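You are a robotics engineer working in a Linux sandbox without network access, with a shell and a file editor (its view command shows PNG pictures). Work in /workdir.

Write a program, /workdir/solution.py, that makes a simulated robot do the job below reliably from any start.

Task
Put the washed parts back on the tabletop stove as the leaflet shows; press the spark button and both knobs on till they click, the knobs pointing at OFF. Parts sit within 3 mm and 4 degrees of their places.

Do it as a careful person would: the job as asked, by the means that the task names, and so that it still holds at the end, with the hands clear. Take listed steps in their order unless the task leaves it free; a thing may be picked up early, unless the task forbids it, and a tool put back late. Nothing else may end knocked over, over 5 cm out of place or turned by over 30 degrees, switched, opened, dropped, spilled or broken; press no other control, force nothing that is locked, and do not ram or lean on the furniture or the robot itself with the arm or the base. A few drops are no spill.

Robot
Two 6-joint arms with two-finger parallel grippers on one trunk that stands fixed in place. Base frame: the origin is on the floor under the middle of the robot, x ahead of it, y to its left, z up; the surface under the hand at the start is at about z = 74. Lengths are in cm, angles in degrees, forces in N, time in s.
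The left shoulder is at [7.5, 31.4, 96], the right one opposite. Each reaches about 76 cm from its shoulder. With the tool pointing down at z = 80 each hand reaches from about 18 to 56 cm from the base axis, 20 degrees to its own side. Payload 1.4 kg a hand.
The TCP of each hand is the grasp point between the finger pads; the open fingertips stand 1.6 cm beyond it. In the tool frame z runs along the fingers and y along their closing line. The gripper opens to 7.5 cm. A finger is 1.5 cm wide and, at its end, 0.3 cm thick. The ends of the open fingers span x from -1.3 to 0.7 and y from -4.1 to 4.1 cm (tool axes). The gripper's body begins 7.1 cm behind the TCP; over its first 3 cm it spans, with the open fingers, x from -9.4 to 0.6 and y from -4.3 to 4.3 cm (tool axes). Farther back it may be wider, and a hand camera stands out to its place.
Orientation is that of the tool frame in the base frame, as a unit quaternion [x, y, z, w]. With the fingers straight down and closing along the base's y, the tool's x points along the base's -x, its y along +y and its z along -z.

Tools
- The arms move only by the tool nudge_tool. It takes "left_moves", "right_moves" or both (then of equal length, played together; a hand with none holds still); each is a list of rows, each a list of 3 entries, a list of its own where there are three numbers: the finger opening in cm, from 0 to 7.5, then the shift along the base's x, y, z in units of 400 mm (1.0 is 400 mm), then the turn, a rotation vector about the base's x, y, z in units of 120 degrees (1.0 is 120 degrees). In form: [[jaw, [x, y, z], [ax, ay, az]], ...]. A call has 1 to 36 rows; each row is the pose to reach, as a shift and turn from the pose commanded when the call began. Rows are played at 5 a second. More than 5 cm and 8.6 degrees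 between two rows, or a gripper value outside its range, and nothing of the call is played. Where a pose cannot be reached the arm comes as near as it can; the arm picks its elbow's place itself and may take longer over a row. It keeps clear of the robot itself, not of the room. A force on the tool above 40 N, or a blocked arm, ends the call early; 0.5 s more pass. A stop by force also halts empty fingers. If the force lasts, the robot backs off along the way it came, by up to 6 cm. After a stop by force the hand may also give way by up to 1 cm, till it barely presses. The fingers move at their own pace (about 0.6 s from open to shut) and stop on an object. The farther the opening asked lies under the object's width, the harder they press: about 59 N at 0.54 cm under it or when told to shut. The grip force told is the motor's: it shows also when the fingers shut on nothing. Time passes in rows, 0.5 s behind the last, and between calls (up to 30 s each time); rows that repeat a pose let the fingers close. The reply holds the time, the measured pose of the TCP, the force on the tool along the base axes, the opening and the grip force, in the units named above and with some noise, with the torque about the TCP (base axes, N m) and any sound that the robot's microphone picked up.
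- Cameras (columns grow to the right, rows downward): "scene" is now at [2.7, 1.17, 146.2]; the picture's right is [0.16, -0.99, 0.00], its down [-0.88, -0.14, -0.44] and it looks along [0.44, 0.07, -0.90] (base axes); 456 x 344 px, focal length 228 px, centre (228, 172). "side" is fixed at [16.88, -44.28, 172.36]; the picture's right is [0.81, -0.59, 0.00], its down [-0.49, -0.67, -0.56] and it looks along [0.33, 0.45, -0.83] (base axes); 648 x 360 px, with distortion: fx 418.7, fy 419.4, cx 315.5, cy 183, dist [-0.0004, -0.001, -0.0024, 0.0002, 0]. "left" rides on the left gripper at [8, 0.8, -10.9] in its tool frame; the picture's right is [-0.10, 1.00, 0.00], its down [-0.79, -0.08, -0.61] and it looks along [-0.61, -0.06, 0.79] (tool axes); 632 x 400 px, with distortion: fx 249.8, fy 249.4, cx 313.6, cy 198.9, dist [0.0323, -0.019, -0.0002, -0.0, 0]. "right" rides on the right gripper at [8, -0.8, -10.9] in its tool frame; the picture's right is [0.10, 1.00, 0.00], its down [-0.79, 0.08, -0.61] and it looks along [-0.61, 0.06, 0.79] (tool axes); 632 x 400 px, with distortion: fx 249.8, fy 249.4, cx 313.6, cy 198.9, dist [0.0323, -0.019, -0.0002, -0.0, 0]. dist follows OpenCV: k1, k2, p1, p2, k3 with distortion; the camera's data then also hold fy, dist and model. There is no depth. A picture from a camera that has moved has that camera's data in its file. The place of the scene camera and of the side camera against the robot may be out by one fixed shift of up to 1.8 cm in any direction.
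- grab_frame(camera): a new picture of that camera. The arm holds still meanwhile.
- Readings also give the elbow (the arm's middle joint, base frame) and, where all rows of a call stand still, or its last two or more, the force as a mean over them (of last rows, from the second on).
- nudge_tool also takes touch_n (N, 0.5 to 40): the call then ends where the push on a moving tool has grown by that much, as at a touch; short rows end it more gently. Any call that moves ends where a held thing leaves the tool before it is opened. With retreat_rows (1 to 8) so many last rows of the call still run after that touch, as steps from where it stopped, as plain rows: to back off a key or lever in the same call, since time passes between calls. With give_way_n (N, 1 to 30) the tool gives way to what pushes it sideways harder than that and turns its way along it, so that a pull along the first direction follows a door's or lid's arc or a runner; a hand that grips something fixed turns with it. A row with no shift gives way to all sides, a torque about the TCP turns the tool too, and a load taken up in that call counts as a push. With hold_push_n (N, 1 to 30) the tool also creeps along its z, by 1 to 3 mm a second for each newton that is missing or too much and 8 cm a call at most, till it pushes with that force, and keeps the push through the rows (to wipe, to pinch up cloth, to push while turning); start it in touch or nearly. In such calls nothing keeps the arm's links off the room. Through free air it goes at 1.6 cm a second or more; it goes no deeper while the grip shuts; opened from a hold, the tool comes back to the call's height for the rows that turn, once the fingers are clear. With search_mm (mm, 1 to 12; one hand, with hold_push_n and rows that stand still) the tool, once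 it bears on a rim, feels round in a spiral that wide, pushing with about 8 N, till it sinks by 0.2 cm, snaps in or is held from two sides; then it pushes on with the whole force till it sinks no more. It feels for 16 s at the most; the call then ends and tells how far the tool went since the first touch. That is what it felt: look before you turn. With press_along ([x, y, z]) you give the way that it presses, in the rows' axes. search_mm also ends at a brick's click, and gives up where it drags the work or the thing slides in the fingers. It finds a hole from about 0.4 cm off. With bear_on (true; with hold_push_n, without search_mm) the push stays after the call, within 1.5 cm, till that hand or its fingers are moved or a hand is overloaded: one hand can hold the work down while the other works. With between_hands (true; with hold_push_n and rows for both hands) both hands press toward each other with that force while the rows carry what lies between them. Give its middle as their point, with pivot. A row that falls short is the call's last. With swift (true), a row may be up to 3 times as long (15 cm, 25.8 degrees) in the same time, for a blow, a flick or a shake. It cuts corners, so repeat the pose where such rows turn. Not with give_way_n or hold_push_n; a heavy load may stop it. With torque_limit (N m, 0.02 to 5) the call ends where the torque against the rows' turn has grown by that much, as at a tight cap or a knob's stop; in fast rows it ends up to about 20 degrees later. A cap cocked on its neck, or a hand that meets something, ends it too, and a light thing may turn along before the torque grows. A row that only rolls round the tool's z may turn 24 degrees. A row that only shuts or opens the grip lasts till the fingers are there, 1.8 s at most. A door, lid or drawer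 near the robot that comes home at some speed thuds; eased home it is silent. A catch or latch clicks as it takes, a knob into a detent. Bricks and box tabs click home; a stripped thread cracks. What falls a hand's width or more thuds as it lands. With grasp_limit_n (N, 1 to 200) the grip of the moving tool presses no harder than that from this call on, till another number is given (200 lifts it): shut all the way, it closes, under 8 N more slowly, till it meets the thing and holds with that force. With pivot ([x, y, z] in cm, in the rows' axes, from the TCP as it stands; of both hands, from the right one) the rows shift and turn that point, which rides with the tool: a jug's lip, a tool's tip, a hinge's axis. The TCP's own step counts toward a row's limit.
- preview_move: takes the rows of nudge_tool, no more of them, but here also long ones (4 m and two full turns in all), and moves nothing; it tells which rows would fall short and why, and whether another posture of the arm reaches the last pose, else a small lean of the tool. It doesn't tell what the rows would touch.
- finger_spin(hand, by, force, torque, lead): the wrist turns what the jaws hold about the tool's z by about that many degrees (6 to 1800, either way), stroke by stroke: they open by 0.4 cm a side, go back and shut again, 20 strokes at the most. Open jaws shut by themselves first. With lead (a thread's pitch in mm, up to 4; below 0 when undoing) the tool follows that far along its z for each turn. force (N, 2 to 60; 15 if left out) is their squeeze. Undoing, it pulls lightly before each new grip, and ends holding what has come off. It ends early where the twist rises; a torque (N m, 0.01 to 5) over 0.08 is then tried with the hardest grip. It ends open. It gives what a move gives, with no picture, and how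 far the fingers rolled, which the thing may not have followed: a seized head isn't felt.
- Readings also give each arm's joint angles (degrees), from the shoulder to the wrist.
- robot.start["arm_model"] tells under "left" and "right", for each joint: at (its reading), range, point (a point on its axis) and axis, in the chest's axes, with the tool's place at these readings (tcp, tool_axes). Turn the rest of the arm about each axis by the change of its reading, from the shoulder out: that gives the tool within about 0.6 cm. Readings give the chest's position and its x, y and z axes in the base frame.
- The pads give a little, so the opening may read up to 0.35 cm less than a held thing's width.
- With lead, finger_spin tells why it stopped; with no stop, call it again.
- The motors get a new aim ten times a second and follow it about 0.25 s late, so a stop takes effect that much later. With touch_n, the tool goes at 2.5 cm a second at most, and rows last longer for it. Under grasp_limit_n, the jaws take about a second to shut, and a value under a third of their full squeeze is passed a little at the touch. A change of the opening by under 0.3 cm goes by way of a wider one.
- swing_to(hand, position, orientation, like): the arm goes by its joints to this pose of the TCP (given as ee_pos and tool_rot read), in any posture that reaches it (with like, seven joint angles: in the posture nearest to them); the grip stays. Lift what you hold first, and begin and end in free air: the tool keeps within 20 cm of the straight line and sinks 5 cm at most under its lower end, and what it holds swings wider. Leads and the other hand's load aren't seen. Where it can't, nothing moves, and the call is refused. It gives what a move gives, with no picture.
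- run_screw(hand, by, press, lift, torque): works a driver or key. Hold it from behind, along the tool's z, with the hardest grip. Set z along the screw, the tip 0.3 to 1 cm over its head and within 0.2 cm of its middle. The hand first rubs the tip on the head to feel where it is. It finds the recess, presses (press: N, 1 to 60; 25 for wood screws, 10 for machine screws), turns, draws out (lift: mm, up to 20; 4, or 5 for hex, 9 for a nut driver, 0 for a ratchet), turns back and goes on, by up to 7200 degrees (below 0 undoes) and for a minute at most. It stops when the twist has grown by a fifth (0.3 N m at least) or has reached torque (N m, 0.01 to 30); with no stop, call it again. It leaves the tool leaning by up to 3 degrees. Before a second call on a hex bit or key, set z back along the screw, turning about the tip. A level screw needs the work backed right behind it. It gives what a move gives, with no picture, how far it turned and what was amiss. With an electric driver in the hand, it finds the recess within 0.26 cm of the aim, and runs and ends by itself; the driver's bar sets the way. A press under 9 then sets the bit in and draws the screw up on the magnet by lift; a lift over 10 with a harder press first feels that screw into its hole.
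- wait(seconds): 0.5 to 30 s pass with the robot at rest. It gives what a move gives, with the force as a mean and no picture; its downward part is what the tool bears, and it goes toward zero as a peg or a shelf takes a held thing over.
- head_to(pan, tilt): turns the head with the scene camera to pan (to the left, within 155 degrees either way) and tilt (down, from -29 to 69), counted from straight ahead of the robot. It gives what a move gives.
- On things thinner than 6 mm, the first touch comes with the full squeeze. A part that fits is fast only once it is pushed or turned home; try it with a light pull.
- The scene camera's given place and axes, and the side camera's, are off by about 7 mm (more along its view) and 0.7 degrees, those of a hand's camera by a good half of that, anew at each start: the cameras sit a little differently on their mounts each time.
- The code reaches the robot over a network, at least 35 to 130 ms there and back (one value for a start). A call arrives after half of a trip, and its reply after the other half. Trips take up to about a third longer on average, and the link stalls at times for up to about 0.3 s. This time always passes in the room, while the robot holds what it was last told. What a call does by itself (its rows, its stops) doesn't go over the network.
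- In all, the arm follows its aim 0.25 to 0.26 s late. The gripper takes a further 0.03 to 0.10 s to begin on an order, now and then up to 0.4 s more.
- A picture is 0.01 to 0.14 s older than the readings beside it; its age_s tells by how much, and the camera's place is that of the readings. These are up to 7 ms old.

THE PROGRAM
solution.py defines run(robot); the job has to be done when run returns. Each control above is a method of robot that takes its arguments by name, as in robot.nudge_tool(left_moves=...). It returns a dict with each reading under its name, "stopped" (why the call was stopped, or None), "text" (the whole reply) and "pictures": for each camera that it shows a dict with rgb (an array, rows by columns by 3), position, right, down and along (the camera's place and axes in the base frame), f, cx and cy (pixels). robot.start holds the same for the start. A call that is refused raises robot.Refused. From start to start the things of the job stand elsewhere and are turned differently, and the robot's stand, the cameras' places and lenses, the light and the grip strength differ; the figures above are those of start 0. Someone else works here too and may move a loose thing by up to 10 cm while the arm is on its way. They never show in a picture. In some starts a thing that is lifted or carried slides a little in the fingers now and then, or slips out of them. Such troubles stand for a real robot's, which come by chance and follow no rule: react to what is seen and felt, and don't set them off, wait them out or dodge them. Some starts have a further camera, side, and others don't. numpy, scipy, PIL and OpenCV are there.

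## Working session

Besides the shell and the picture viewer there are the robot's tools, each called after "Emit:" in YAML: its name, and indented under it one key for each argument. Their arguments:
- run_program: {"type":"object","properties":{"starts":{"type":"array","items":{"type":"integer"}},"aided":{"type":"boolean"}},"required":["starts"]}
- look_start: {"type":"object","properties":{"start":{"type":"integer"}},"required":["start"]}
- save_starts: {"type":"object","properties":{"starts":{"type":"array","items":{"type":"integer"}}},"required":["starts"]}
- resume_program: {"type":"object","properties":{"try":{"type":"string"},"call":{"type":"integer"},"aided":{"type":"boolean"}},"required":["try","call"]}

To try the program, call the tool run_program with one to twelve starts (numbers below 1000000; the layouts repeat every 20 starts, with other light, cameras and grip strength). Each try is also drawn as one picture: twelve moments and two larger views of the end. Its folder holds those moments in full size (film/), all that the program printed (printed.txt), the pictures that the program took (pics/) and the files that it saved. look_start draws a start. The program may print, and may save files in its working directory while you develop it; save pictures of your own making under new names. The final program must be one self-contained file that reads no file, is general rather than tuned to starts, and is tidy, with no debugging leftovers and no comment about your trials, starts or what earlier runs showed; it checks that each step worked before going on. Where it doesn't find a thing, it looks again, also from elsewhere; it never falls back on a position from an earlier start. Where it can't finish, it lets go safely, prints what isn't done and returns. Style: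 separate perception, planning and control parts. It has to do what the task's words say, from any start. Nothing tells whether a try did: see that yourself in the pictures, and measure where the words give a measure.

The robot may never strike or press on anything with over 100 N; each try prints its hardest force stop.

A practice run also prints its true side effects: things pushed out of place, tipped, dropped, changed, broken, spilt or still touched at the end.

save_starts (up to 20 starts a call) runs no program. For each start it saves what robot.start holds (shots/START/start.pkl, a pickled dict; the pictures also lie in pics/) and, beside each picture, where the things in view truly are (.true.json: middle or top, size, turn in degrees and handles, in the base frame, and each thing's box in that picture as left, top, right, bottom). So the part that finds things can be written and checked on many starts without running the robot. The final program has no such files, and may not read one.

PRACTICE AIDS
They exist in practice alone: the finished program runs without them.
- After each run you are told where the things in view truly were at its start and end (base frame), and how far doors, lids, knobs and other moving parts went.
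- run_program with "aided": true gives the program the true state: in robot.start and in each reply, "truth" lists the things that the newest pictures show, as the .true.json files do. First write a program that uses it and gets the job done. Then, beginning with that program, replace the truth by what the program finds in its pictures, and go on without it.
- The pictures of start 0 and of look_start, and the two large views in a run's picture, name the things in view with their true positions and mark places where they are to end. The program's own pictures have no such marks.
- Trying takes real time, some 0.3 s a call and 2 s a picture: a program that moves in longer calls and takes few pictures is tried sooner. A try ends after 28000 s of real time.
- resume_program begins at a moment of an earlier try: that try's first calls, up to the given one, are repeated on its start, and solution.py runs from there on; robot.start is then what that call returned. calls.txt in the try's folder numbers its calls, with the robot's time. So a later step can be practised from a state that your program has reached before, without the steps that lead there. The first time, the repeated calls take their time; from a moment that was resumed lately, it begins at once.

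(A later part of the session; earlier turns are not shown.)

```bash
cd /workdir && wc -l src/*.py dev/rec.py && ls runs | tail -30 && cat src/i_job.py
```

```text
   116 src/a_geometry.py
   181 src/b_shapes.py
   266 src/c_models.py
   128 src/d_arm.py
   269 src/e_vision.py
   223 src/f1_scene.py
   156 src/f2_search.py
   325 src/g_planning.py
   109 src/h_control.py
   404 src/i_job.py
    81 dev/rec.py
  2258 total
011_start26
011_start27
011_start36
011_start41
013_start27
013_start28
013_start29
013_start30
013_start31
013_start32
013_start33
013_start35
013_start36
013_start37
013_start38
013_start39
014_start0
015_start0
016_start40
016_start42
016_start43
016_start44
016_start45
016_start46
016_start50
016_start51
016_start53
016_start57
016_start58
016_start59


# ======================================================================================
# The job: looking round, handling one part, and the whole sequence
# ======================================================================================

class Lookout:
    """Finds the things, and finds them again when they have moved."""

    HEAD_TURNS = ((7, 60), (-8, 56), (22, 56), (7, 68), (7, 48))
    SURE = 1.3    # the merit of a sighting that needs no second look

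    def __init__(self, driver):
        self.driver, self.scene = driver, driver.scene
        self.coverage, self.head_turn, self.stove_from_head = None, None, None

    def find_fixtures(self):
        scene = self.scene
        for head_turn in self.HEAD_TURNS:
            view = self.driver.overlook(*head_turn)
            stove = find_stove(view)
            if stove is None:
                continue
            boards, leaflets = find_boards(view, stove), find_leaflets(view, stove)
            if scene.stove is None or len(boards + leaflets) > len(scene.boards + scene.leaflets):
                scene.stove, scene.boards, scene.leaflets = stove, boards, leaflets
                self.head_turn, self.stove_from_head = head_turn, stove
            if len(scene.boards + scene.leaflets) == 3:
                break
        if scene.stove is None:
            raise Mishap('the stove was not found')
        self.coverage = Coverage(scene.stove)

    def check_stove(self):
        """Follow the stove if the head sees that it has moved."""
        stove = find_stove(self.driver.overlook(*self.head_turn))
        if stove is not None and stride(stove, self.stove_from_head) > 1.0:
            self.scene.move_stove(stove @ inverse(self.stove_from_head))
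            self.stove_from_head = stove

    def get_bearings(self, hand):
        """Learn how the hand and its camera sit, from looks at the stove from several sides."""
        side, cameras = 1 if hand.name == 'left' else -1, []
        for target, distance in (((-2, 4 * side, 0), 30), ((-6, 0, 0), 20), ((-4, 9 * side, 0), 20)):
            _, tool = viewpoint(self.scene, hand, carry(self.scene.stove, target), distance, cameras)
            cameras.append(self.look_from(hand, tool, KINDS, calibrate=True).camera)

    def look_from(self, hand, tool, kinds, calibrate=False):
        hand.jaw = FULL_OPENING
        self.driver.travel(hand, tool)
        view = self.driver.look(hand, calibrate)
        self.take_in(hand, view, kinds)
        return view

    def take_in(self, hand, view, kinds):
        """Search a picture for parts of these kinds."""
        quality = sight_quality(hand, Relief(self.scene.fixtures()), view.camera[None], self.coverage.tiles)[0]
        if quality.max() > 0.15:
            find_parts(view, self.scene, kinds, self.coverage.tiles[quality > 0.15])
        self.coverage.note(view.camera, quality)

    def look_close(self, point, kinds):
        """Look at a point with the hand that sees it best, from a side that is new."""
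        options = [(*viewpoint(self.scene, hand, point, 20, self.coverage.cameras[-3:]), hand)
                   for hand in self.driver.hands]
        cost, tool, hand = min(options, key=lambda option: option[0] + (option[2] is not self.driver.active))
        if not np.isfinite(cost):
            raise Mishap('there is no place to look from')
        return self.look_from(hand, tool, kinds)

    def seek(self, least, hands=None):
        """Look for the missing parts as long as a look is worth this much."""
        while self.scene.missing():
            options = [(*survey_pose(self.scene, hand, self.coverage), hand) for hand in hands or self.driver.hands]
            worth, tool, hand = max(options, key=lambda option: option[0] * (1 + (option[2] is self.driver.active)))
            if worth < least:
                break
            self.look_from(hand, tool, KINDS)

    def lose(self, part, points, radius):
        """Forget a part, which may now lie within the radius of one of the points."""
        self.scene.parts.remove(part)
        self.coverage.expect(points, radius)

    def check_neighbours(self, hand, view, part):
        """Make sure that the other loose parts in a picture are still where they were."""
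        for other in [p for p in self.scene.parts if p is not part and not p.place]:
            if has_gone(view, other, self.scene.obstacles(other)):
                self.lose(other, other.pose[:3, 3], 11)
                self.take_in(hand, view, self.scene.missing())

    def part_for(self, place):
        """The loose part that is to go to the place, looked for all over if need be."""
        scene, goal = self.scene, self.scene.goal(place)
        self.seek(1.5)
        doubted = []
        for _ in range(7):
            if not scene.loose(place.kind):
                self.seek(0.3)
            if not scene.loose(place.kind):
                self.coverage = Coverage(scene.stove)
                continue
            part = min(scene.loose(place.kind), key=lambda p: gap_between(p.pose, goal))
            part.checked |= any(gap_between(part.pose, T) < 3 for T in doubted)
            if part.merit >= self.SURE or part.checked:
                return part
            doubted.append(part.pose)
            self.lose(part, part.pose[:3, 3], 4)
            self.look_close(part.pose[:3, 3], KINDS)
        raise NotFound(f'no {place.kind.name} was found')


class Fitter:
    """Takes parts up and puts them down."""

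    def __init__(self, driver, lookout):
        self.driver, self.lookout, self.scene = driver, lookout, driver.scene

    def sight(self, hand, part, fresh):
        """Measure the part that the hand is about to take."""
        view, kind = self.driver.look(hand), part.kind
        doubt = kind.doubt(0.2, 0.1) if fresh else kind.doubt(0.7, (0.5, 0.5, 0.2))
        if not self.scene.track(part, view, doubt, kind.doubt(3, (0.8, 0.8, 0.1)), fresh):
            self.lookout.lose(part, part.pose[:3, 3], 11)
            self.lookout.take_in(hand, view, KINDS)
            raise Mishap(f'the {kind.name} is not where it was')
        return view

    def draw_in(self, part):
        """Draw a part that cannot be taken where it lies to a better spot, with the fingertips in its bore."""
        driver = self.driver
        hand, hook, end, shift = plan_drag(self.scene, driver.hands, part)
        hand.jaw = 0.0
        driver.travel(hand, raised(part.pose @ hook, HOVER))
        self.sight(hand, part, fresh=False)
        for height in (2.5, 1.2, 1.0):
            driver.settle(hand, raised(part.pose @ hook, height), touch_n=10)
            self.sight(hand, part, fresh=True)
        driver.glide(hand, part.pose @ hook, 0.3, touch_n=8)
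        driver.glide(hand, part.pose @ end, 0.6)
        driver.rise(hand, HOVER)
        part.pose = shifted(part.pose, shift)
        self.sight(hand, part, fresh=False)

    def pick(self, move):
        driver, hand, part, kind = self.driver, move.hand, move.part, move.part.kind
        hand.jaw = kind.opening
        driver.travel(hand, raised(move.pick, HOVER))
        view = self.sight(hand, part, fresh=False)
        if kind is KNOB and not has_spot(view, kind, part.pose, []):
            raise Doubt(part, 'the knob points another way')
        self.lookout.check_neighbours(hand, view, part)
        move = adjust_move(self.scene, move)
        if not np.isfinite(move.cost):
            raise Mishap(f'the {kind.name} cannot be taken as planned')
        driver.travel(hand, raised(move.pick, kind.height - kind.tips[0] + 0.8))
        self.sight(hand, part, fresh=True)
        driver.glide(hand, move.pick, 0.5, touch_n=10)
        self.sight(hand, part, fresh=True)
        if stride(hand.tool, move.pick) > 0.8:
            hand.balked.append(move.pick)
            raise Mishap(f'the fingers did not get round the {kind.name}')
        if stride(hand.tool, move.pick) > 0.2:
            driver.settle(hand, move.pick)
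        part.pose = part.pose @ move.turn
        hold = inverse(hand.tool) @ part.pose
        driver.set_jaws(hand, 0.0)
        if not max(kind.width - 0.8, 0.85 * kind.width - 0.2) < hand.width < kind.width + 0.4:
            driver.set_jaws(hand, kind.opening)
            raise Doubt(part, f'the fingers did not shut on the {kind.name}')
        hand.part, hand.hold = part, hold
        driver.rise(hand, 2.5)
        self.check_hold(hand, 2.0, (0.08, 0.25, 0.08), fresh=False)

    def check_hold(self, hand, turn_deg=0.3, shift_cm=0.03, fresh=True):
        if not hand.measure_hold(self.driver.look(hand), self.scene, turn_deg, shift_cm, fresh):
            raise Mishap(f'the {hand.part.kind.name} is not seen in the fingers')

    def bring(self, hand, goal, height):
        """Carry the held part over a goal; gives the goal's frame, turned to suit the grip."""
        for _ in range(3):
            frame = drop_frame(self.scene, hand, goal)
            if frame is None:
                break
            self.driver.travel(hand, raised(frame, height) @ inverse(hand.hold))
            self.check_hold(hand, 0.7, 0.05, fresh=False)
            if stride(hand.part.pose, raised(frame, height)) < 1.2:
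                return frame
        raise Mishap(f'the {hand.part.kind.name} cannot be put down as it is held')

    def line_up(self, hand, frame):
        """Bring the held part to a nearby pose, by sight."""
        for _ in range(3):
            self.driver.glide(hand, raised(frame, 0.2) @ inverse(hand.hold), 1.0)
            self.check_hold(hand)
            if stride(hand.part.pose, raised(frame, 0.2)) < 0.45:
                break
        self.driver.settle(hand, frame @ inverse(hand.hold))

    def height_over(self, hand, frame):
        """How far the held part is seen to stand above a pose; infinite if it is off to the side."""
        self.check_hold(hand, 0.5, 0.04)
        aside, above, _ = misfit(hand.part, frame)
        return above if aside < 0.8 else np.inf

    def seat(self, hand, frame, place, feel):
        """One try at getting the held part home, by feel if so asked; tells whether it went there."""
        driver = self.driver
        self.line_up(hand, raised(frame, place.depth + 0.4))
        driver.sounds.clear()
        driver.glide(hand, raised(frame, -0.1) @ inverse(hand.hold), 0.3, touch_n=8)
        above = self.height_over(hand, frame)
        for _ in range(4):
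            if not place.stop < above < np.inf:
                break
            if feel:
                driver.press(hand, 8, search_mm=6)
            else:
                driver.press(hand, 5, 1.3 * (frame - hand.part.pose)[:3, 3] * [1, 1, 0])
            before, above = above, self.height_over(hand, frame)
            if above > before - 0.1 and (feel or gap_between(hand.part.pose, frame) < 0.1):
                break
        if above > place.stop:
            return False
        if place.clicks:
            for force in (8, 14, 22):
                if not driver.clicked():
                    driver.press(hand, force)
            driver.glide(hand, frame @ inverse(hand.hold))
        return driver.clicked() or not place.clicks

    def release(self, hand, frame):
        """Let go of the part and draw back; tells whether it is then seen there."""
        part, hand.part = hand.part, None
        part.pose, part.covariance = frame, part.kind.doubt(1.3, 0.12)
        self.driver.set_jaws(hand, part.kind.opening)
        self.driver.rise(hand, HOVER)
        return self.gauge(part, self.driver.look(hand))

    def gauge(self, part, view):
        """Measure a part that has been put down; tells whether the picture shows it."""
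        return self.scene.track(part, view, part.kind.doubt(0.7, 0.1), part.kind.doubt(6, 0.6), fresh=False)

    def set_down(self, hand, goal):
        frame = self.bring(hand, goal, 2.0)
        self.driver.glide(hand, raised(frame, -0.1) @ inverse(hand.hold), 0.4, touch_n=8)
        self.release(hand, frame)

    def let_go(self, hand):
        """Lower a part that cannot be put down squarely till it touches, and leave it there."""
        tool = landing(self.scene, hand)
        self.driver.travel(hand, raised(tool, 3))
        self.driver.glide(hand, tool, 0.4, touch_n=8)
        self.forget(hand, (hand.tool @ hand.hold)[:3, 3])
        self.driver.rise(hand, HOVER)

    def forget(self, hand, points):
        """Open the fingers; the part that they held now lies near one of the points."""
        part, hand.part = hand.part, None
        self.lookout.lose(part, points, 8)
        self.driver.set_jaws(hand, part.kind.opening)

    def install(self, hand, place):
        part, goal = hand.part, self.scene.goal(place)
        self.scene.approached = place
        frame = self.bring(hand, goal, HOVER)
        if not hand.sees_stove:
            raise StoveLost('the stove is not where it was')
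        onward = unit((hand.part.pose - hand.tool @ hand.mount)[:3, 3] * [1, 1, 0])    # told least well by a picture
        if not any(self.seat(hand, shifted(frame, offset * onward), place, feel)
                   for offset, feel in ((0, False), (0.3, False), (-0.3, False), (0, True))):
            raise Mishap(f'the {place.name} does not go home')
        seen = self.release(hand, shifted(frame, goal[:3, 3] - frame[:3, 3]))
        self.verify(part, place, seen)
        self.scene.approached = None

    def verify(self, part, place, seen):
        """Count the part as fitted if it sits in the place; a doubt is settled from other sides."""
        part.place = None
        for further_looks in (2, 1, 0):
            aside, above, angle = misfit(part, self.scene.goal(place))
            if seen and aside < 0.22 and abs(above) < 0.25 and angle < 3.0:
                part.place = place
                return
            if further_looks:
                seen = self.gauge(part, self.lookout.look_close(part.pose[:3, 3], ()))
        if not seen:
            self.lookout.lose(part, part.pose[:3, 3], 6)
        raise Mishap(f'the {place.name} does not sit right')


class Job:
    ATTEMPTS = 14    # carries and failed tries for one place

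    def __init__(self, robot):
        self.scene = Scene()
        self.driver = Driver(robot, self.scene)
        self.lookout = Lookout(self.driver)
        self.fitter = Fitter(self.driver, self.lookout)

    def survey(self):
        for hand in self.driver.hands:
            hand.calibrate(self.driver.picture(hand.name))
            self.driver.glide(hand, PARKED[hand.name], 2.8)
        self.lookout.find_fixtures()
        for hand in reversed(self.driver.hands):
            self.persist(self.lookout.get_bearings, hand)
            self.persist(self.lookout.seek, 5.0, [hand])

    def persist(self, step, *arguments):
        """Take a step, and take it again after a mishap; tells whether it worked."""
        for _ in range(3):
            try:
                step(*arguments)
                return True
            except Mishap as mishap:
                self.recover(mishap)
        return False

    def recover(self, mishap):
        """Take note of a lost part, and bring the hand up into free air."""
        print(f'{mishap}; trying again')
        driver, hand = self.driver, self.driver.active
        try:
            if isinstance(mishap, Doubt):
                mishap.part.merit, mishap.part.checked = 0.0, False
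            if isinstance(mishap, Slip):
                self.fitter.forget(hand, np.array(driver.trail[-10:]) + hand.tool[:3, :3] @ hand.hold[:3, 3])
            driver.rise(hand, np.clip(STOVE_TOP + 9 - hand.tool[2, 3], 0.5, 4))
            if isinstance(mishap, StoveLost):
                driver.park(hand)
                self.lookout.check_stove()
        except Slip as slip:
            self.recover(slip)
        except Mishap as further:
            print(further)

    def fill(self, place):
        """Bring a part to the place, by way of other spots if need be."""
        scene, fitter, move, failures = self.scene, self.fitter, None, 0
        for hand in self.driver.hands:
            hand.balked.clear()
        for _ in range(self.ATTEMPTS):
            try:
                if not self.driver.active.part:
                    move, failures = plan_move(scene, self.driver.hands, self.lookout.part_for(place), place), 0
                    if not np.isfinite(move.cost):
                        fitter.draw_in(move.part)
                        continue
                    fitter.pick(move)
                if failures >= 4:
                    fitter.let_go(move.hand)
                elif failures >= 2:
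                    fitter.set_down(move.hand, spare_goal(scene, move.hand))
                elif not move.place:
                    fitter.set_down(move.hand, move.goal)
                else:
                    fitter.install(move.hand, place)
                    return True
            except NotFound as mishap:
                print(mishap)
                break
            except Mishap as mishap:
                failures += 1
                self.recover(mishap)
        return False

    def inspect(self):
        """Look the stove over; the place of a part that has been disturbed is open again."""
        scene = self.scene
        for side in (1, -1):
            view = self.lookout.look_close(carry(scene.stove, (-2, side * 5, 0)), ())
            for part in [p for p in scene.parts if p.place and not scene.covered(p.place)]:
                if part.place.local[1, 3] * side >= 0:
                    self.fitter.verify(part, part.place, self.fitter.gauge(part, view))

    def assemble(self):
        for _ in range(3):
            if not all(self.fill(place) for place in self.scene.open_places()):
                return
            self.persist(self.inspect)
            if not self.scene.open_places():
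                return

    def withdraw(self):
        """Set down whatever is still held, and move the hand clear."""
        hand = self.driver.active
        if hand.part and not self.persist(lambda: hand.part and self.fitter.let_go(hand)):
            self.driver.glide(hand, raised(hand.tool, TABLE - hand.tool[2, 3]), 0.4, touch_n=8)
            self.fitter.forget(hand, hand.tool[:3, 3])
        self.persist(self.driver.park, hand)


def run(robot):
    job = Job(robot)
    try:
        job.survey()
    except Mishap as mishap:
        print(mishap)
    else:
        job.assemble()
        job.withdraw()
    undone = [place.name for place in job.scene.open_places()]
    print(f'Not done: {", ".join(undone)}.' if undone else 'All parts are in their places.')
```

```bash
cd /workdir && cat src/a_geometry.py src/b_shapes.py src/c_models.py
```

```text
"""Reassemble the tabletop stove in the order of its leaflet.

Lengths are in cm, angles in degrees unless a name says otherwise. A pose is a 4 x 4 matrix.
"""
from dataclasses import dataclass
from functools import cached_property, lru_cache

import cv2
import numpy as np
from scipy.spatial import ConvexHull
from scipy.spatial.transform import Rotation

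# ======================================================================================
# Geometry
# ======================================================================================

UP = np.array([0.0, 0.0, 1.0])


def pose(rotation=np.eye(3), position=(0.0, 0.0, 0.0)):
    """One pose, or an array of poses."""
    T = np.zeros(np.broadcast_shapes(np.shape(rotation)[:-2], np.shape(position)[:-1]) + (4, 4))
    T[..., :3, :3], T[..., :3, 3], T[..., 3, 3] = rotation, position, 1.0
    return T


def turn(axis, degrees):
    """Rotation matrix about x (0), y (1) or z (2)."""
    c, s = np.cos(np.radians(degrees)), np.sin(np.radians(degrees))
    i, j = (axis + 1) % 3, (axis + 2) % 3
    R = np.eye(3)
    R[i, i], R[i, j], R[j, i], R[j, j] = c, -s, s, c
    return R


def upright(x, y, z, yaw=0.0):
    return pose(turn(2, yaw), (x, y, z))


def shifted(T, offset):
    return pose(T[..., :3, :3], T[..., :3, 3] + offset)


def raised(T, height):
    return shifted(T, np.multiply.outer(height, UP))


def inverse(T):
    return pose(T[:3, :3].T, -T[:3, :3].T @ T[:3, 3])


def carry(T, points):
    return np.asarray(points, float) @ T[:3, :3].T + T[:3, 3]


def from_rotvec(radians):
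    return Rotation.from_rotvec(np.reshape(radians, (-1, 3))).as_matrix().reshape(np.shape(radians) + (3,))


def to_rotvec(R):
    return Rotation.from_matrix(R).as_rotvec()


def displaced(T, step):
    """T turned about its own origin (radians, outer axes) and then shifted."""
    return pose(from_rotvec(step[..., :3]) @ T[..., :3, :3], T[..., :3, 3] + step[..., 3:])


def displacement(T, origin):
    """The step that takes `origin` to T; the inverse of displaced()."""
    return np.r_[to_rotvec(T[:3, :3] @ origin[:3, :3].T), T[:3, 3] - origin[:3, 3]]


def unit(v):
    return v / np.maximum(np.linalg.norm(v, axis=-1, keepdims=True), 1e-9)


def dot(a, b):
    return (a * b).sum(-1)


def wrap(degrees, period=360.0):
    return (degrees + period / 2) % period - period / 2


def yaw_of(T):
    return np.degrees(np.arctan2(T[1, 0] - T[0, 1], T[0, 0] + T[1, 1]))


def lean_of(T):
    return np.degrees(np.arccos(np.clip(T[2, 2], -1, 1)))


def gap_between(a, b):
    """Horizontal distance between the origins of two poses."""
    return float(np.hypot(*(a[:2, 3] - b[:2, 3])))


def steps(start, end, longest):
    return np.linspace(start, end, int(np.ceil(abs(end - start) / longest)) + 1)


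def grid(*axes):
    return np.stack(np.meshgrid(*axes, indexing='ij'), -1).reshape(-1, len(axes))


def circle(radius, z, count=12):
    angles = np.arange(count) * 2 * np.pi / count
    return np.c_[radius * np.cos(angles), radius * np.sin(angles), np.full(count, z)]


def spread(turn_deg, shift_cm):
    """Standard deviations of a pose: about x, y, z, then along x, y, z."""
    return np.r_[np.radians(np.broadcast_to(turn_deg, 3)), np.broadcast_to(shift_cm, 3)]


# ======================================================================================
# Shapes: solids with the edges that a camera sees on them
# ======================================================================================

class Drum:
    """An upright cylinder, with a bore or without."""

    def __init__(self, radius, z0, z1, bore=0.0, at=(0.0, 0.0)):
        self.radius, self.z0, self.z1, self.bore, self.at = radius, z0, z1, bore, np.array(at)

    def blocks(self, points, eye):
        """For each point, whether the solid stands between it and the eye."""
        ray = eye - points
        rise = np.where(np.abs(ray[:, 2]) < 1e-9, 1e-9, ray[:, 2])
        ta, tb = (self.z0 - points[:, 2]) / rise, (self.z1 - points[:, 2]) / rise
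        t0, t1 = np.maximum(np.minimum(ta, tb), 0), np.minimum(np.maximum(ta, tb), 1)
        start, flat = points[:, :2] - self.at, ray[:, :2]
        nearest = np.clip(-(start * flat).sum(1) / np.maximum((flat * flat).sum(1), 1e-9), t0, t1)
        r0, r1, least = (np.hypot(*(start + t[:, None] * flat).T) for t in (t0, t1, nearest))
        return (t0 < t1) & (least < self.radius) & (np.maximum(r0, r1) > self.bore)

    def surface(self, spacing):
        rings = []
        for r in steps(self.bore, self.radius, spacing):
            a = steps(0, 2 * np.pi, spacing / max(r, spacing))
            for z in steps(self.z0, self.z1, spacing) if r == self.radius else (self.z0, self.z1):
                rings.append(np.c_[r * np.cos(a), r * np.sin(a), 0 * a] + [*self.at, z])
        return np.vstack(rings)


class Block:
    """The convex hull of some corners."""

    def __init__(self, corners, grow=0.0):
        hull = ConvexHull(corners)
        self.triangles = hull.points[hull.simplices]
        self.planes = np.unique(hull.equations.round(6), axis=0) - [0, 0, 0, grow]

    def blocks(self, points, eye):
        a = points @ self.planes[:, :3].T + self.planes[:, 3]
        b = self.planes[:, :3] @ eye + self.planes[:, 3]
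        t = a / np.where(np.abs(a - b) < 1e-9, 1e-9, a - b)
        enter = np.where(a > 0, np.where(b > 0, 2.0, t), 0.0).max(1)
        leave = np.where((a <= 0) & (b > 0), t, 1.0).min(1)
        return enter < leave

    def surface(self, spacing):
        patches = []
        for a, b, c in self.triangles:
            longest = np.linalg.norm([a - b, b - c, c - a], axis=1).max()
            shares = grid(*[steps(0, 1, spacing / longest)] * 2)
            patches.append(a + shares[shares.sum(1) < 1.0001] @ [b - a, c - a])
        points = np.vstack(patches)
        sparse = np.unique((points / spacing).round(), axis=0, return_index=True)[1]
        return np.vstack([points[sparse], np.unique(self.triangles.reshape(-1, 3), axis=0)])


class Shape:
    """Sample points on the edges of a body, and the solids that hide things behind it.

    An edge lies between two faces and may be rounded. `tone` says how the body compares with
    its background along its outline: darker (-1), lighter (1) or either (0).
    """

    SKIN = 0.03

    def __init__(self, tone=0, spacing=0.25):
        self.tone, self.spacing = tone, spacing
        self.solids, self.marks = [], []
        self.edges = np.zeros((0, 18))

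    def _add(self, centre, tangent, face0, face1, rounding, length, side=0, weight=1.0, tone=None,
             crease=1.0):
        n = len(centre)
        vectors = [np.broadcast_to(v, (n, 3)) for v in (centre, tangent, face0, face1)]
        numbers = [rounding, side, weight, self.tone if tone is None else tone, length / n, crease]
        self.edges = np.vstack([self.edges, np.hstack(vectors + [np.tile(numbers, (n, 1))])])
        return self

    def rim(self, radius, z, facing0, facing1, at, **look):
        """A circular edge; its faces look outward (0), up (90), inward (180) or down (-90)."""
        n = int(np.clip(2 * np.pi * radius / self.spacing, 16, 96))
        a = np.linspace(0, 2 * np.pi, n, endpoint=False) + 0.01
        out = np.c_[np.cos(a), np.sin(a), np.zeros(n)]
        f0, f1 = (np.cos(f) * out + np.sin(f) * UP for f in np.radians([facing0, facing1]))
        return self._add(radius * out + [*at, z], np.cross(UP, out), f0, f1, 0.0, 2 * np.pi * radius, **look)

    def line(self, start, end, face0, face1, rounding=0.0, spacing=None, **look):
        start, end, f0, f1 = (np.array(v, float) for v in (start, end, face0, face1))
        length = np.linalg.norm(end - start)
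        n = int(max(2, length / (spacing or self.spacing)))
        centre = start + np.outer((np.arange(n) + 0.5) / n, end - start)
        f0, f1 = unit(f0), unit(f1)
        return self._add(centre - rounding * (f0 + f1) / (1 + f0 @ f1), unit(end - start), f0, f1,
                         rounding, length, **look)

    def flanks(self, radius, z0, z1, at, **look):
        """The two outlines of a cylinder's wall."""
        n = int(max(2, (z1 - z0) / self.spacing))
        axis = np.array([[*at, z] for z in z0 + (z1 - z0) * (np.arange(n) + 0.5) / n])
        for side in (-1, 1):
            self._add(axis, UP, UP, UP, radius, z1 - z0, side, **look)
        return self

    def lathe(self, profile, at=(0.0, 0.0), **look):
        """A turned body. Its section runs anticlockwise through (radius, z, weight as a crease)."""
        r, z, crease = np.array(profile, float).T
        r_next, z_next = np.roll(r, -1), np.roll(z, -1)
        facing = np.degrees(np.arctan2(r - r_next, z_next - z))
        for i in np.flatnonzero(r):
            self.rim(r[i], z[i], facing[i - 1], facing[i], at, crease=crease[i], **look)
            if abs(facing[i]) < 12 and z_next[i] - z[i] > 0.4:
                self.flanks((r[i] + r_next[i]) / 2, z[i], z_next[i], at, **look)
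        levels = np.unique(z)
        for z0, z1 in zip(levels, levels[1:]):
            outer, inner = (np.flatnonzero((a <= z0) & (b >= z1))[0] for a, b in ((z, z_next), (z_next, z)))
            radius = np.interp([z0, z1], [z[outer], z_next[outer]], [r[outer], r_next[outer]]).min()
            bore = np.interp([z0, z1], [z_next[inner], z[inner]], [r_next[inner], r[inner]]).max()
            if radius - bore > 2 * self.SKIN:
                self.solids.append(Drum(radius - self.SKIN, z0 + self.SKIN, z1 - self.SKIN,
                                        bore and bore + self.SKIN, at))
        return self

    def prism(self, outline, thickness, frame, rounding=0.0, **look):
        """A convex outline (x, z; anticlockwise) drawn out along y, then placed by `frame`."""
        outline = np.array(outline, float)
        along = np.roll(outline, -1, 0) - outline
        faces = np.c_[along[:, 1], np.zeros(len(outline)), -along[:, 0]] @ frame[:3, :3].T
        sides = [carry(frame, np.insert(outline, 1, s * thickness / 2, 1)) for s in (-1, 1)]
        for i in range(len(outline)):
            self.line(sides[0][i], sides[1][i], faces[i - 1], faces[i], rounding, **look)
            for s, corners in zip((-1, 1), sides):
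                self.line(corners[i - 1], corners[i], faces[i - 1], s * frame[:3, 1], rounding,
                          **look)
        self.solids.append(Block(np.vstack(sides), -self.SKIN - 0.35 * rounding))
        return self

    def blocks(self, points, eye):
        hidden = np.zeros(len(points), bool)
        for solid in self.solids:
            hidden |= solid.blocks(points, eye)
        return hidden

    @cached_property
    def cloud(self):
        """Points all over the solids."""
        return np.vstack([solid.surface(0.4) for solid in self.solids])

    def facing(self, eye):
        """The edges that face an eye at this place in the shape's frame."""
        e = self.edges
        centre, tangent, face0, face1 = e[:, 0:3], e[:, 3:6], e[:, 6:9], e[:, 9:12]
        rounding, side, weight, tone, length, crease = e[:, 12:].T
        sight = unit(eye - centre)
        seen0, seen1 = (face0 * sight).sum(1) > 0, (face1 * sight).sum(1) > 0
        outline = (seen0 != seen1) | (side != 0)
        middle, grazing = unit(face0 + face1), unit(np.cross(tangent, sight))
        grazing *= np.where(side != 0, side, np.sign((grazing * middle).sum(1)))[:, None]
        points = centre + rounding[:, None] * np.where(outline[:, None], grazing, middle)
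        weight = weight * np.where(outline, 1.0, crease)
        keep = np.flatnonzero((outline | (seen0 & seen1)) & (weight > 0))
        keep = keep[~self.blocks(points[keep], eye)]
        return Edges(points[keep], tangent[keep], grazing[keep], weight[keep],
                     (tone * outline)[keep], length[keep], keep)


@dataclass
class Edges:
    """Edge points of one shape as seen from one place, in the shape's frame."""
    points: np.ndarray
    tangent: np.ndarray
    outward: np.ndarray
    weight: np.ndarray
    tone: np.ndarray
    length: np.ndarray
    index: np.ndarray

    def only(self, keep):
        return Edges(*(values[keep] for values in vars(self).values()))


# ======================================================================================
# Models of the gripper, the stove and its parts
# ======================================================================================

TABLE, BOARD_TOP, STOVE_TOP = 74.0, 74.6, 80.6
STOVE_HALF, BOARD_HALF = np.array([13.0, 19.0]), np.array([17.5, 13.5])
BURNER_X, STEM_X, SIDE_Y = 3.97, -8.84, 9.51    # on the stove's top: x to its back, y to its left
FULL_OPENING = 7.5


def box(xs, ys, zs):
    return [(x, y, z) for x in xs for y in ys for z in zs]


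def pointing(yaw, tilt=0.0):
    """Tool rotation: fingers down, camera behind them as seen along yaw, leaning on by tilt."""
    return turn(2, yaw) @ turn(1, 180.0 - tilt)


def gripper_shape(hand, opening):
    """The fingers' outline and the solids of the whole gripper, in the tool's frame."""
    shape = Shape(tone=-1, spacing=0.3)
    plate_side = 1 if hand == 'left' else -1
    for side in (1, -1):
        def at(*corners):
            return np.array(corners) * [1, side, 1] + [0, side * opening / 2, 0]

        tip, knee, root, pad, heel, back, top = at(
            (0.615, 0.293, 1.6), (0.652, 0.753, -1.143), (0.65, 2.13, -4.4), (0.615, 0.0, 1.6),
            (-0.478, 0.0, 1.63), (-1.763, 0.0, 0.218), (-4.975, 0.215, -3.372))
        inner, front = [0, -side, 0], [1, 0, 0]
        shape.line(tip, knee, front, [-1, side, 0]).line(knee, root, front, [-1, side, 0])
        shape.line(pad, tip, front, UP, spacing=0.1).line(pad, heel, inner, UP, spacing=0.2)
        shape.line(heel, back, inner, [-1, 0, 1]).line(back, top, inner, [-1, 0, 1])
        waist = [(0.64, 0.0, -1.13), (0.64, 0.75, -1.13), (-2.93, 0.08, -1.13), (-2.93, 0.75, -1.13)]
        end = [(0.61, 0.0, 1.6), (0.61, 0.28, 1.6), (-0.47, 0.0, 1.62), (-0.47, 0.28, 1.62),
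               (-1.73, 0.0, 0.19), (-1.73, 0.5, 0.19)]
        base = [(0.66, 2.55, -5.3), (0.66, 2.6, -7.2), (0.66, 0.1, -7.2), (-8.4, 0.45, -7.2),
                (-8.4, 2.6, -7.2), (-6.7, 2.55, -5.3)]
        shape.solids += [Block(at(*end, *waist), 0.08), Block(at(*waist, *base), 0.12)]
        if side == plate_side:
            shape.solids.append(Block(at(*box((-9.4, 0.7), (-3.4, 2.8), (-8.4, -6.2)))))
    shape.solids.append(Block(box((-9.4, 0.7), (-4.5, 4.5), (-18.0, -7.0))))
    return shape


def finger_outline(hand, opening):
    shape = gripper_shape(hand, opening)
    shape.solids = []
    return shape


@lru_cache(None)
def gripper_cloud(hand, opening, spacing=1.0):
    """Points on the gripper and its camera, with the room that each of them should keep."""
    lens = pose(turn(1, -37.5), (8.0, 0.8 if hand == 'left' else -0.8, -10.9))
    camera = Block(carry(lens, box((-1.1, 1.1), (-1.6, 1.6), (-2.2, 0.0))))
    stalk = Block(box((0.0, 8.0), (-0.4, 0.4), (-12.4, -11.6)))
    points = np.vstack([solid.surface(spacing) for solid in [*gripper_shape(hand, opening).solids, camera, stalk]])
    points = points[points[:, 2] > -14]
    return points, 0.12 + 0.035 * (1.6 - points[:, 2])


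def stove_shape():
    shape = Shape(tone=-1)
    (half_x, half_y), seat = STOVE_HALF, 0.81
    for side, jet in ((1, 1.005), (-1, 0.703)):
        x, y = side * half_x, side * half_y
        shape.line([x, 1 - half_y, 0], [x, half_y - 1, 0], UP, [side, 0, 0], 0.89, 1.0, tone=1, crease=0)
        shape.line([1 - half_x, y, 0], [half_x - 1, y, 0], UP, [0, side, 0], 0.89, 1.0, tone=1, crease=0)
        y = side * SIDE_Y
        shape.lathe([(0, 0, 0), (3, 0, 1), (3, 0.46, 0), (2.79, seat, 0), (0, seat, 0)], (BURNER_X, y))
        shape.lathe([(0, seat, 0), (jet, seat, 1), (jet, 1.7, 0), (jet - 0.17, 2.07, 0), (0, 2.07, 0)],
                    (BURNER_X, y))
        shape.marks += [(-5.13, y + 0.085, 0.72, 1.9), (-6.183, y, 0.6, 0.9),    # OFF and its arrow
                        (-8.82, y + 3.426, 0.9, 1.2), (-11.879, y, 0.7, 1.4)]    # HI and LO
    for y in (-SIDE_Y, 0, SIDE_Y):
        shape.lathe([(0, 0, 0), (0.4, 0, 1), (0.4, 0.915, 0), (0.21, 1.215, 0), (0, 1.215, 0)], (STEM_X, y))
    shape.marks.append((-11.314, 0.061, 0.8, 2.5))    # SPARK
    shape.solids.append(Block(box((-half_x, half_x), (-half_y, half_y), (TABLE - STOVE_TOP, 0)), -0.4))
    return shape


def sheet_shape(half_x, half_y, thickness):
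    """A flat rectangle whose face is the plane z = 0."""
    shape = Shape(tone=1, spacing=1.0)
    for side in (1, -1):
        x, y = side * half_x, side * half_y
        shape.line([x, -half_y, 0], [x, half_y, 0], UP, [side, 0, 0])
        shape.line([-half_x, y, 0], [half_x, y, 0], UP, [0, side, 0])
    shape.solids.append(Block(box((-half_x, half_x), (-half_y, half_y), (-thickness, 0)), -0.05))
    return shape


def pan_shape():
    return Shape(spacing=0.4).lathe([(3.116, 0, 1), (7.14, 0, 1), (7.206, 1.409, 0.5), (6.912, 1.409, 0.5),
                                     (6.7, 0.31, 0), (3.116, 0.31, 0.3)])


def head_shape(radius, boss, bore):
    return Shape(spacing=0.2).lathe([
        (0, 0, 0), (radius, 0, 1), (radius, 1.425, 0.3), (radius - 0.1, 1.523, 0.3), (boss, 1.523, 0.5),
        (boss, 1.79, 0), (boss - 0.19, 2.126, 0.5), (bore, 2.126, 1), (bore, 1.7, 0), (0, 1.7, 0)])


def ring_shape(radius, bore):
    return Shape(spacing=0.2).lathe([(bore, 0, 1), (radius, 0, 1), (radius, 1.28, 0), (bore, 1.28, 0.5)])


def cap_shape(radius):
    return Shape(tone=-1, spacing=0.2).lathe([
        (0, 0, 0), (radius - 1.1, 0, 0), (radius - 1.0, 0.56, 0), (radius, 0.56, 1), (radius, 1.19, 0),
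        (0.6 * radius, 1.32, 0), (0, 1.4, 0)])


def support_foot():
    return Shape(tone=-1, spacing=0.4).lathe([(5.974, 0, 0), (6.752, 0, 0), (6.752, 0.548, 0), (5.974, 0.548, 0)])


def support_shape():
    shape = support_foot()
    for yaw in (0, 90, 180, 270):
        frame = upright(0, 0, 0, yaw)
        shape.prism([(6.032, 0.35), (6.68, 0.35), (6.684, 4.22), (5.815, 4.22)], 0.557, frame, crease=0)
        shape.prism([(3.992, 4.023), (6.687, 4.023), (6.687, 5.067), (6.438, 5.345), (3.326, 5.345),
                     (3.326, 4.688)], 0.569, frame, crease=0)
    return shape


def knob_foot():
    return Shape(tone=-1, spacing=0.2).lathe([(0, 0, 0), (1.905, 0, 1), (1.905, 1.08, 0), (1.705, 1.33, 0),
                                              (0, 1.33, 0)])


def knob_shape():
    """The knob, with its white pointer along x."""
    shape = knob_foot()
    shape.prism([(-1.688, 1.03), (1.688, 1.03), (1.688, 2.774), (-1.688, 2.774)], 1.179, np.eye(4), 0.354,
                crease=0)
    pointer = [(0.212, -0.158, 2.774), (1.561, -0.158, 2.774), (1.561, 0.158, 2.774), (0.212, 0.158, 2.774)]
    for i in range(4):
        shape.line(pointer[i - 1], pointer[i], UP, UP, spacing=0.15)
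    return shape


def button_shape():
    return Shape(spacing=0.15).lathe([(0, 0, 0), (1.097, 0, 1), (1.097, 1.773, 0), (0.899, 1.971, 0),
                                      (0, 1.971, 0)])


GREY = [(0.76, 1.08), (0.78, 1.08)]    # ranges of green to red, and of blue to green
BRASS = [(0.55, 1.02), (0.0, 0.76)]
RED = [(0.0, 0.55), (0.0, 2.0)]


@dataclass
class Paint:
    """The colours by which a part is told from others of a like outline."""
    colour: list
    face: tuple                   # radius and height of a circle that has this colour
    shade: float = np.inf         # its greatest brightness against the ground around
    spot: tuple = (0, 0, 0)       # a telling point
    contrast: tuple = None        # the range of that point's brightness against the face


@dataclass(eq=False)
class Kind:
    """A kind of part. Its frame has its origin in the middle of its foot."""
    name: str
    shape: Shape
    paint: Paint
    radius: float
    height: float
    width: float          # of what the fingers pinch
    tips: tuple           # heights for the fingertips, the best first
    pinches: tuple = ((0, 0, 0, 0),)    # heading, x, y, and the change of x with the tool's lean
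    period: int = 0       # the turn that brings it onto itself; 0 if it is round
    foot: Shape = None    # the round portion of a part that is not round
    hollow: float = None  # the height for fingertips that catch in its bore
    twists: tuple = (0,)  # turns by which the closing fingers can bring it round

    @property
    def opening(self):
        return min(self.width + 1.8, FULL_OPENING)

    def doubt(self, turn_deg, shift_cm):
        """A covariance of the part's pose; a round part needs none about its own axis."""
        return np.diag(spread((turn_deg, turn_deg, min(2 * turn_deg, 6) if self.period else 0.01), shift_cm) ** 2)

    def turns(self, twists=(0,)):
        """The turns that bring it onto itself, each with each of the twists."""
        return np.array([upright(0, 0, 0, yaw + twist) for yaw in range(0, 360, self.period or 10) for twist in twists])

    @cached_property
    def grips(self):
        """Poses of the tool in the part's frame, and what each costs for being shallow or short.

        At the end of the arm's reach a disc may be pinched short of its middle.
        """
        rows = []
        for tilt in (*range(-20, 45, 5), 45, 47.5, 50, 52.5, 55, 60, 65):
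            sine = np.sin(np.radians(tilt))
            shorts = (0, 0.7, 1.3) if self.width > 4 and 40 <= tilt <= 55 else (0,)
            for heading, x, y, slide in self.pinches:
                R = pointing(heading, tilt)
                contact = R @ [0.5 * sine, 0, 1.6]
                lowest = min(R[2] @ [0.615, 0, 1.6], R[2] @ [-0.478, 0, 1.63])
                rows += [(pose(R, (x + slide * sine - short - contact[0], y - contact[1], tip - lowest)),
                          2 * (tip - self.tips[0]) + 1.5 * short ** 2) for tip in self.tips for short in shorts]
        return [np.array(column) for column in zip(*rows)]


STOVE = stove_shape()
BOARD = sheet_shape(*BOARD_HALF, BOARD_TOP - TABLE)
LEAFLET = sheet_shape(15.0, 21.5, 0.3)

PAN = Kind('drip pan', pan_shape(), Paint(GREY, (5.0, 0.31)),
           7.21, 1.41, 0.3, (0.5, 0.75), ((0, 0, 7.05, 0), (0, 0, -7.05, 0)))
LARGE_HEAD = Kind('large burner head', head_shape(2.815, 1.924, 1.009),
                  Paint(GREY, (2.3, 1.52), spot=(0, 0, 1.9), contrast=(0, 0.68)),
                  2.82, 2.13, 5.6, (0.4, 0.6, 0.8), hollow=1.6)
SMALL_HEAD = Kind('small burner head', head_shape(2.165, 1.268, 0.705),
                  Paint(GREY, (1.65, 1.52), spot=(0, 0, 2.0), contrast=(0, 0.68)),
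                  2.17, 2.13, 4.3, (0.4, 0.6, 0.8), hollow=1.7)
LARGE_RING = Kind('large flame ring', ring_shape(2.88, 1.965), Paint(BRASS, (2.35, 1.3)),
                  2.88, 1.3, 5.8, (0.25, 0.5, 0.75), hollow=0.4)
SMALL_RING = Kind('small flame ring', ring_shape(2.247, 1.324), Paint(BRASS, (1.75, 1.3)),
                  2.25, 1.3, 4.5, (0.25, 0.5, 0.75), hollow=0.5)
LARGE_CAP = Kind('large burner cap', cap_shape(2.911), Paint(GREY, (1.9, 1.3), 0.72, (0, 0, 1.4), (0.75, 1.7)),
                 2.91, 1.4, 5.8, (0.55, 0.75))
SMALL_CAP = Kind('small burner cap', cap_shape(2.25), Paint(GREY, (1.4, 1.3), 0.72, (0, 0, 1.4), (0.75, 1.7)),
                 2.25, 1.4, 4.5, (0.55, 0.75))
SUPPORT = Kind('pan support', support_shape(), Paint(GREY, (6.36, 0.55), 0.85),
               6.75, 5.35, 0.57, (3.3,), ((180, 5.2, 0, -1.2), (0, 4.6, 0, 1.2)), 90, support_foot())
KNOB = Kind('stove knob', knob_shape(), Paint(GREY, (1.35, 1.33), 1.05, (0.9, 0, 2.77), (1.45, np.inf)),
            1.9, 2.77, 1.18, (1.65,), ((0, 0, 0, 0), (180, 0, 0, 0)), 360, knob_foot(), twists=(0, -12, 12, -22, 22))
BUTTON = Kind('spark button', button_shape(), Paint(RED, (0.5, 1.97)), 1.1, 1.97, 2.2, (0.7,))
KINDS = (PAN, SUPPORT, LARGE_HEAD, SMALL_HEAD, LARGE_RING, SMALL_RING, LARGE_CAP, SMALL_CAP, KNOB, BUTTON)


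@dataclass(eq=False)
class Place:
    """Where a part belongs on the stove."""
    name: str
    kind: Kind
    local: np.ndarray
    depth: float          # how far the part goes down over what receives it
    stop: float           # how far short of that it may stop while it is held
    clicks: bool = False


def leaflet_places():
    """The places in the leaflet's order; the large burner is the left one."""
    sides = (('left', SIDE_Y), ('right', -SIDE_Y))
    layers = [((PAN, PAN), 0.0, 0, 0.81, 0.3), ((LARGE_HEAD, SMALL_HEAD), 0.81, 0, 1.26, 0.35),
              ((LARGE_RING, SMALL_RING), 2.34, 0, 0.7, 0.3), ((LARGE_CAP, SMALL_CAP), 3.08, 0, 0.6, 0.4),
              ((SUPPORT, SUPPORT), 0.3, 45, 1.1, 0.35)]
    places = [Place(f'{side} {kind.name}', kind, upright(BURNER_X, y, z, yaw), depth, stop)
              for kinds, z, yaw, depth, stop in layers for kind, (side, y) in zip(kinds, sides)]
    places += [Place(f'{side} {KNOB.name}', KNOB, upright(STEM_X, y, 0.03), 1.2, 0.7, True) for side, y in sides]
    return places + [Place(BUTTON.name, BUTTON, upright(STEM_X, 0, 0.03), 1.2, 0.7, True)]


PLACES = leaflet_places()
```

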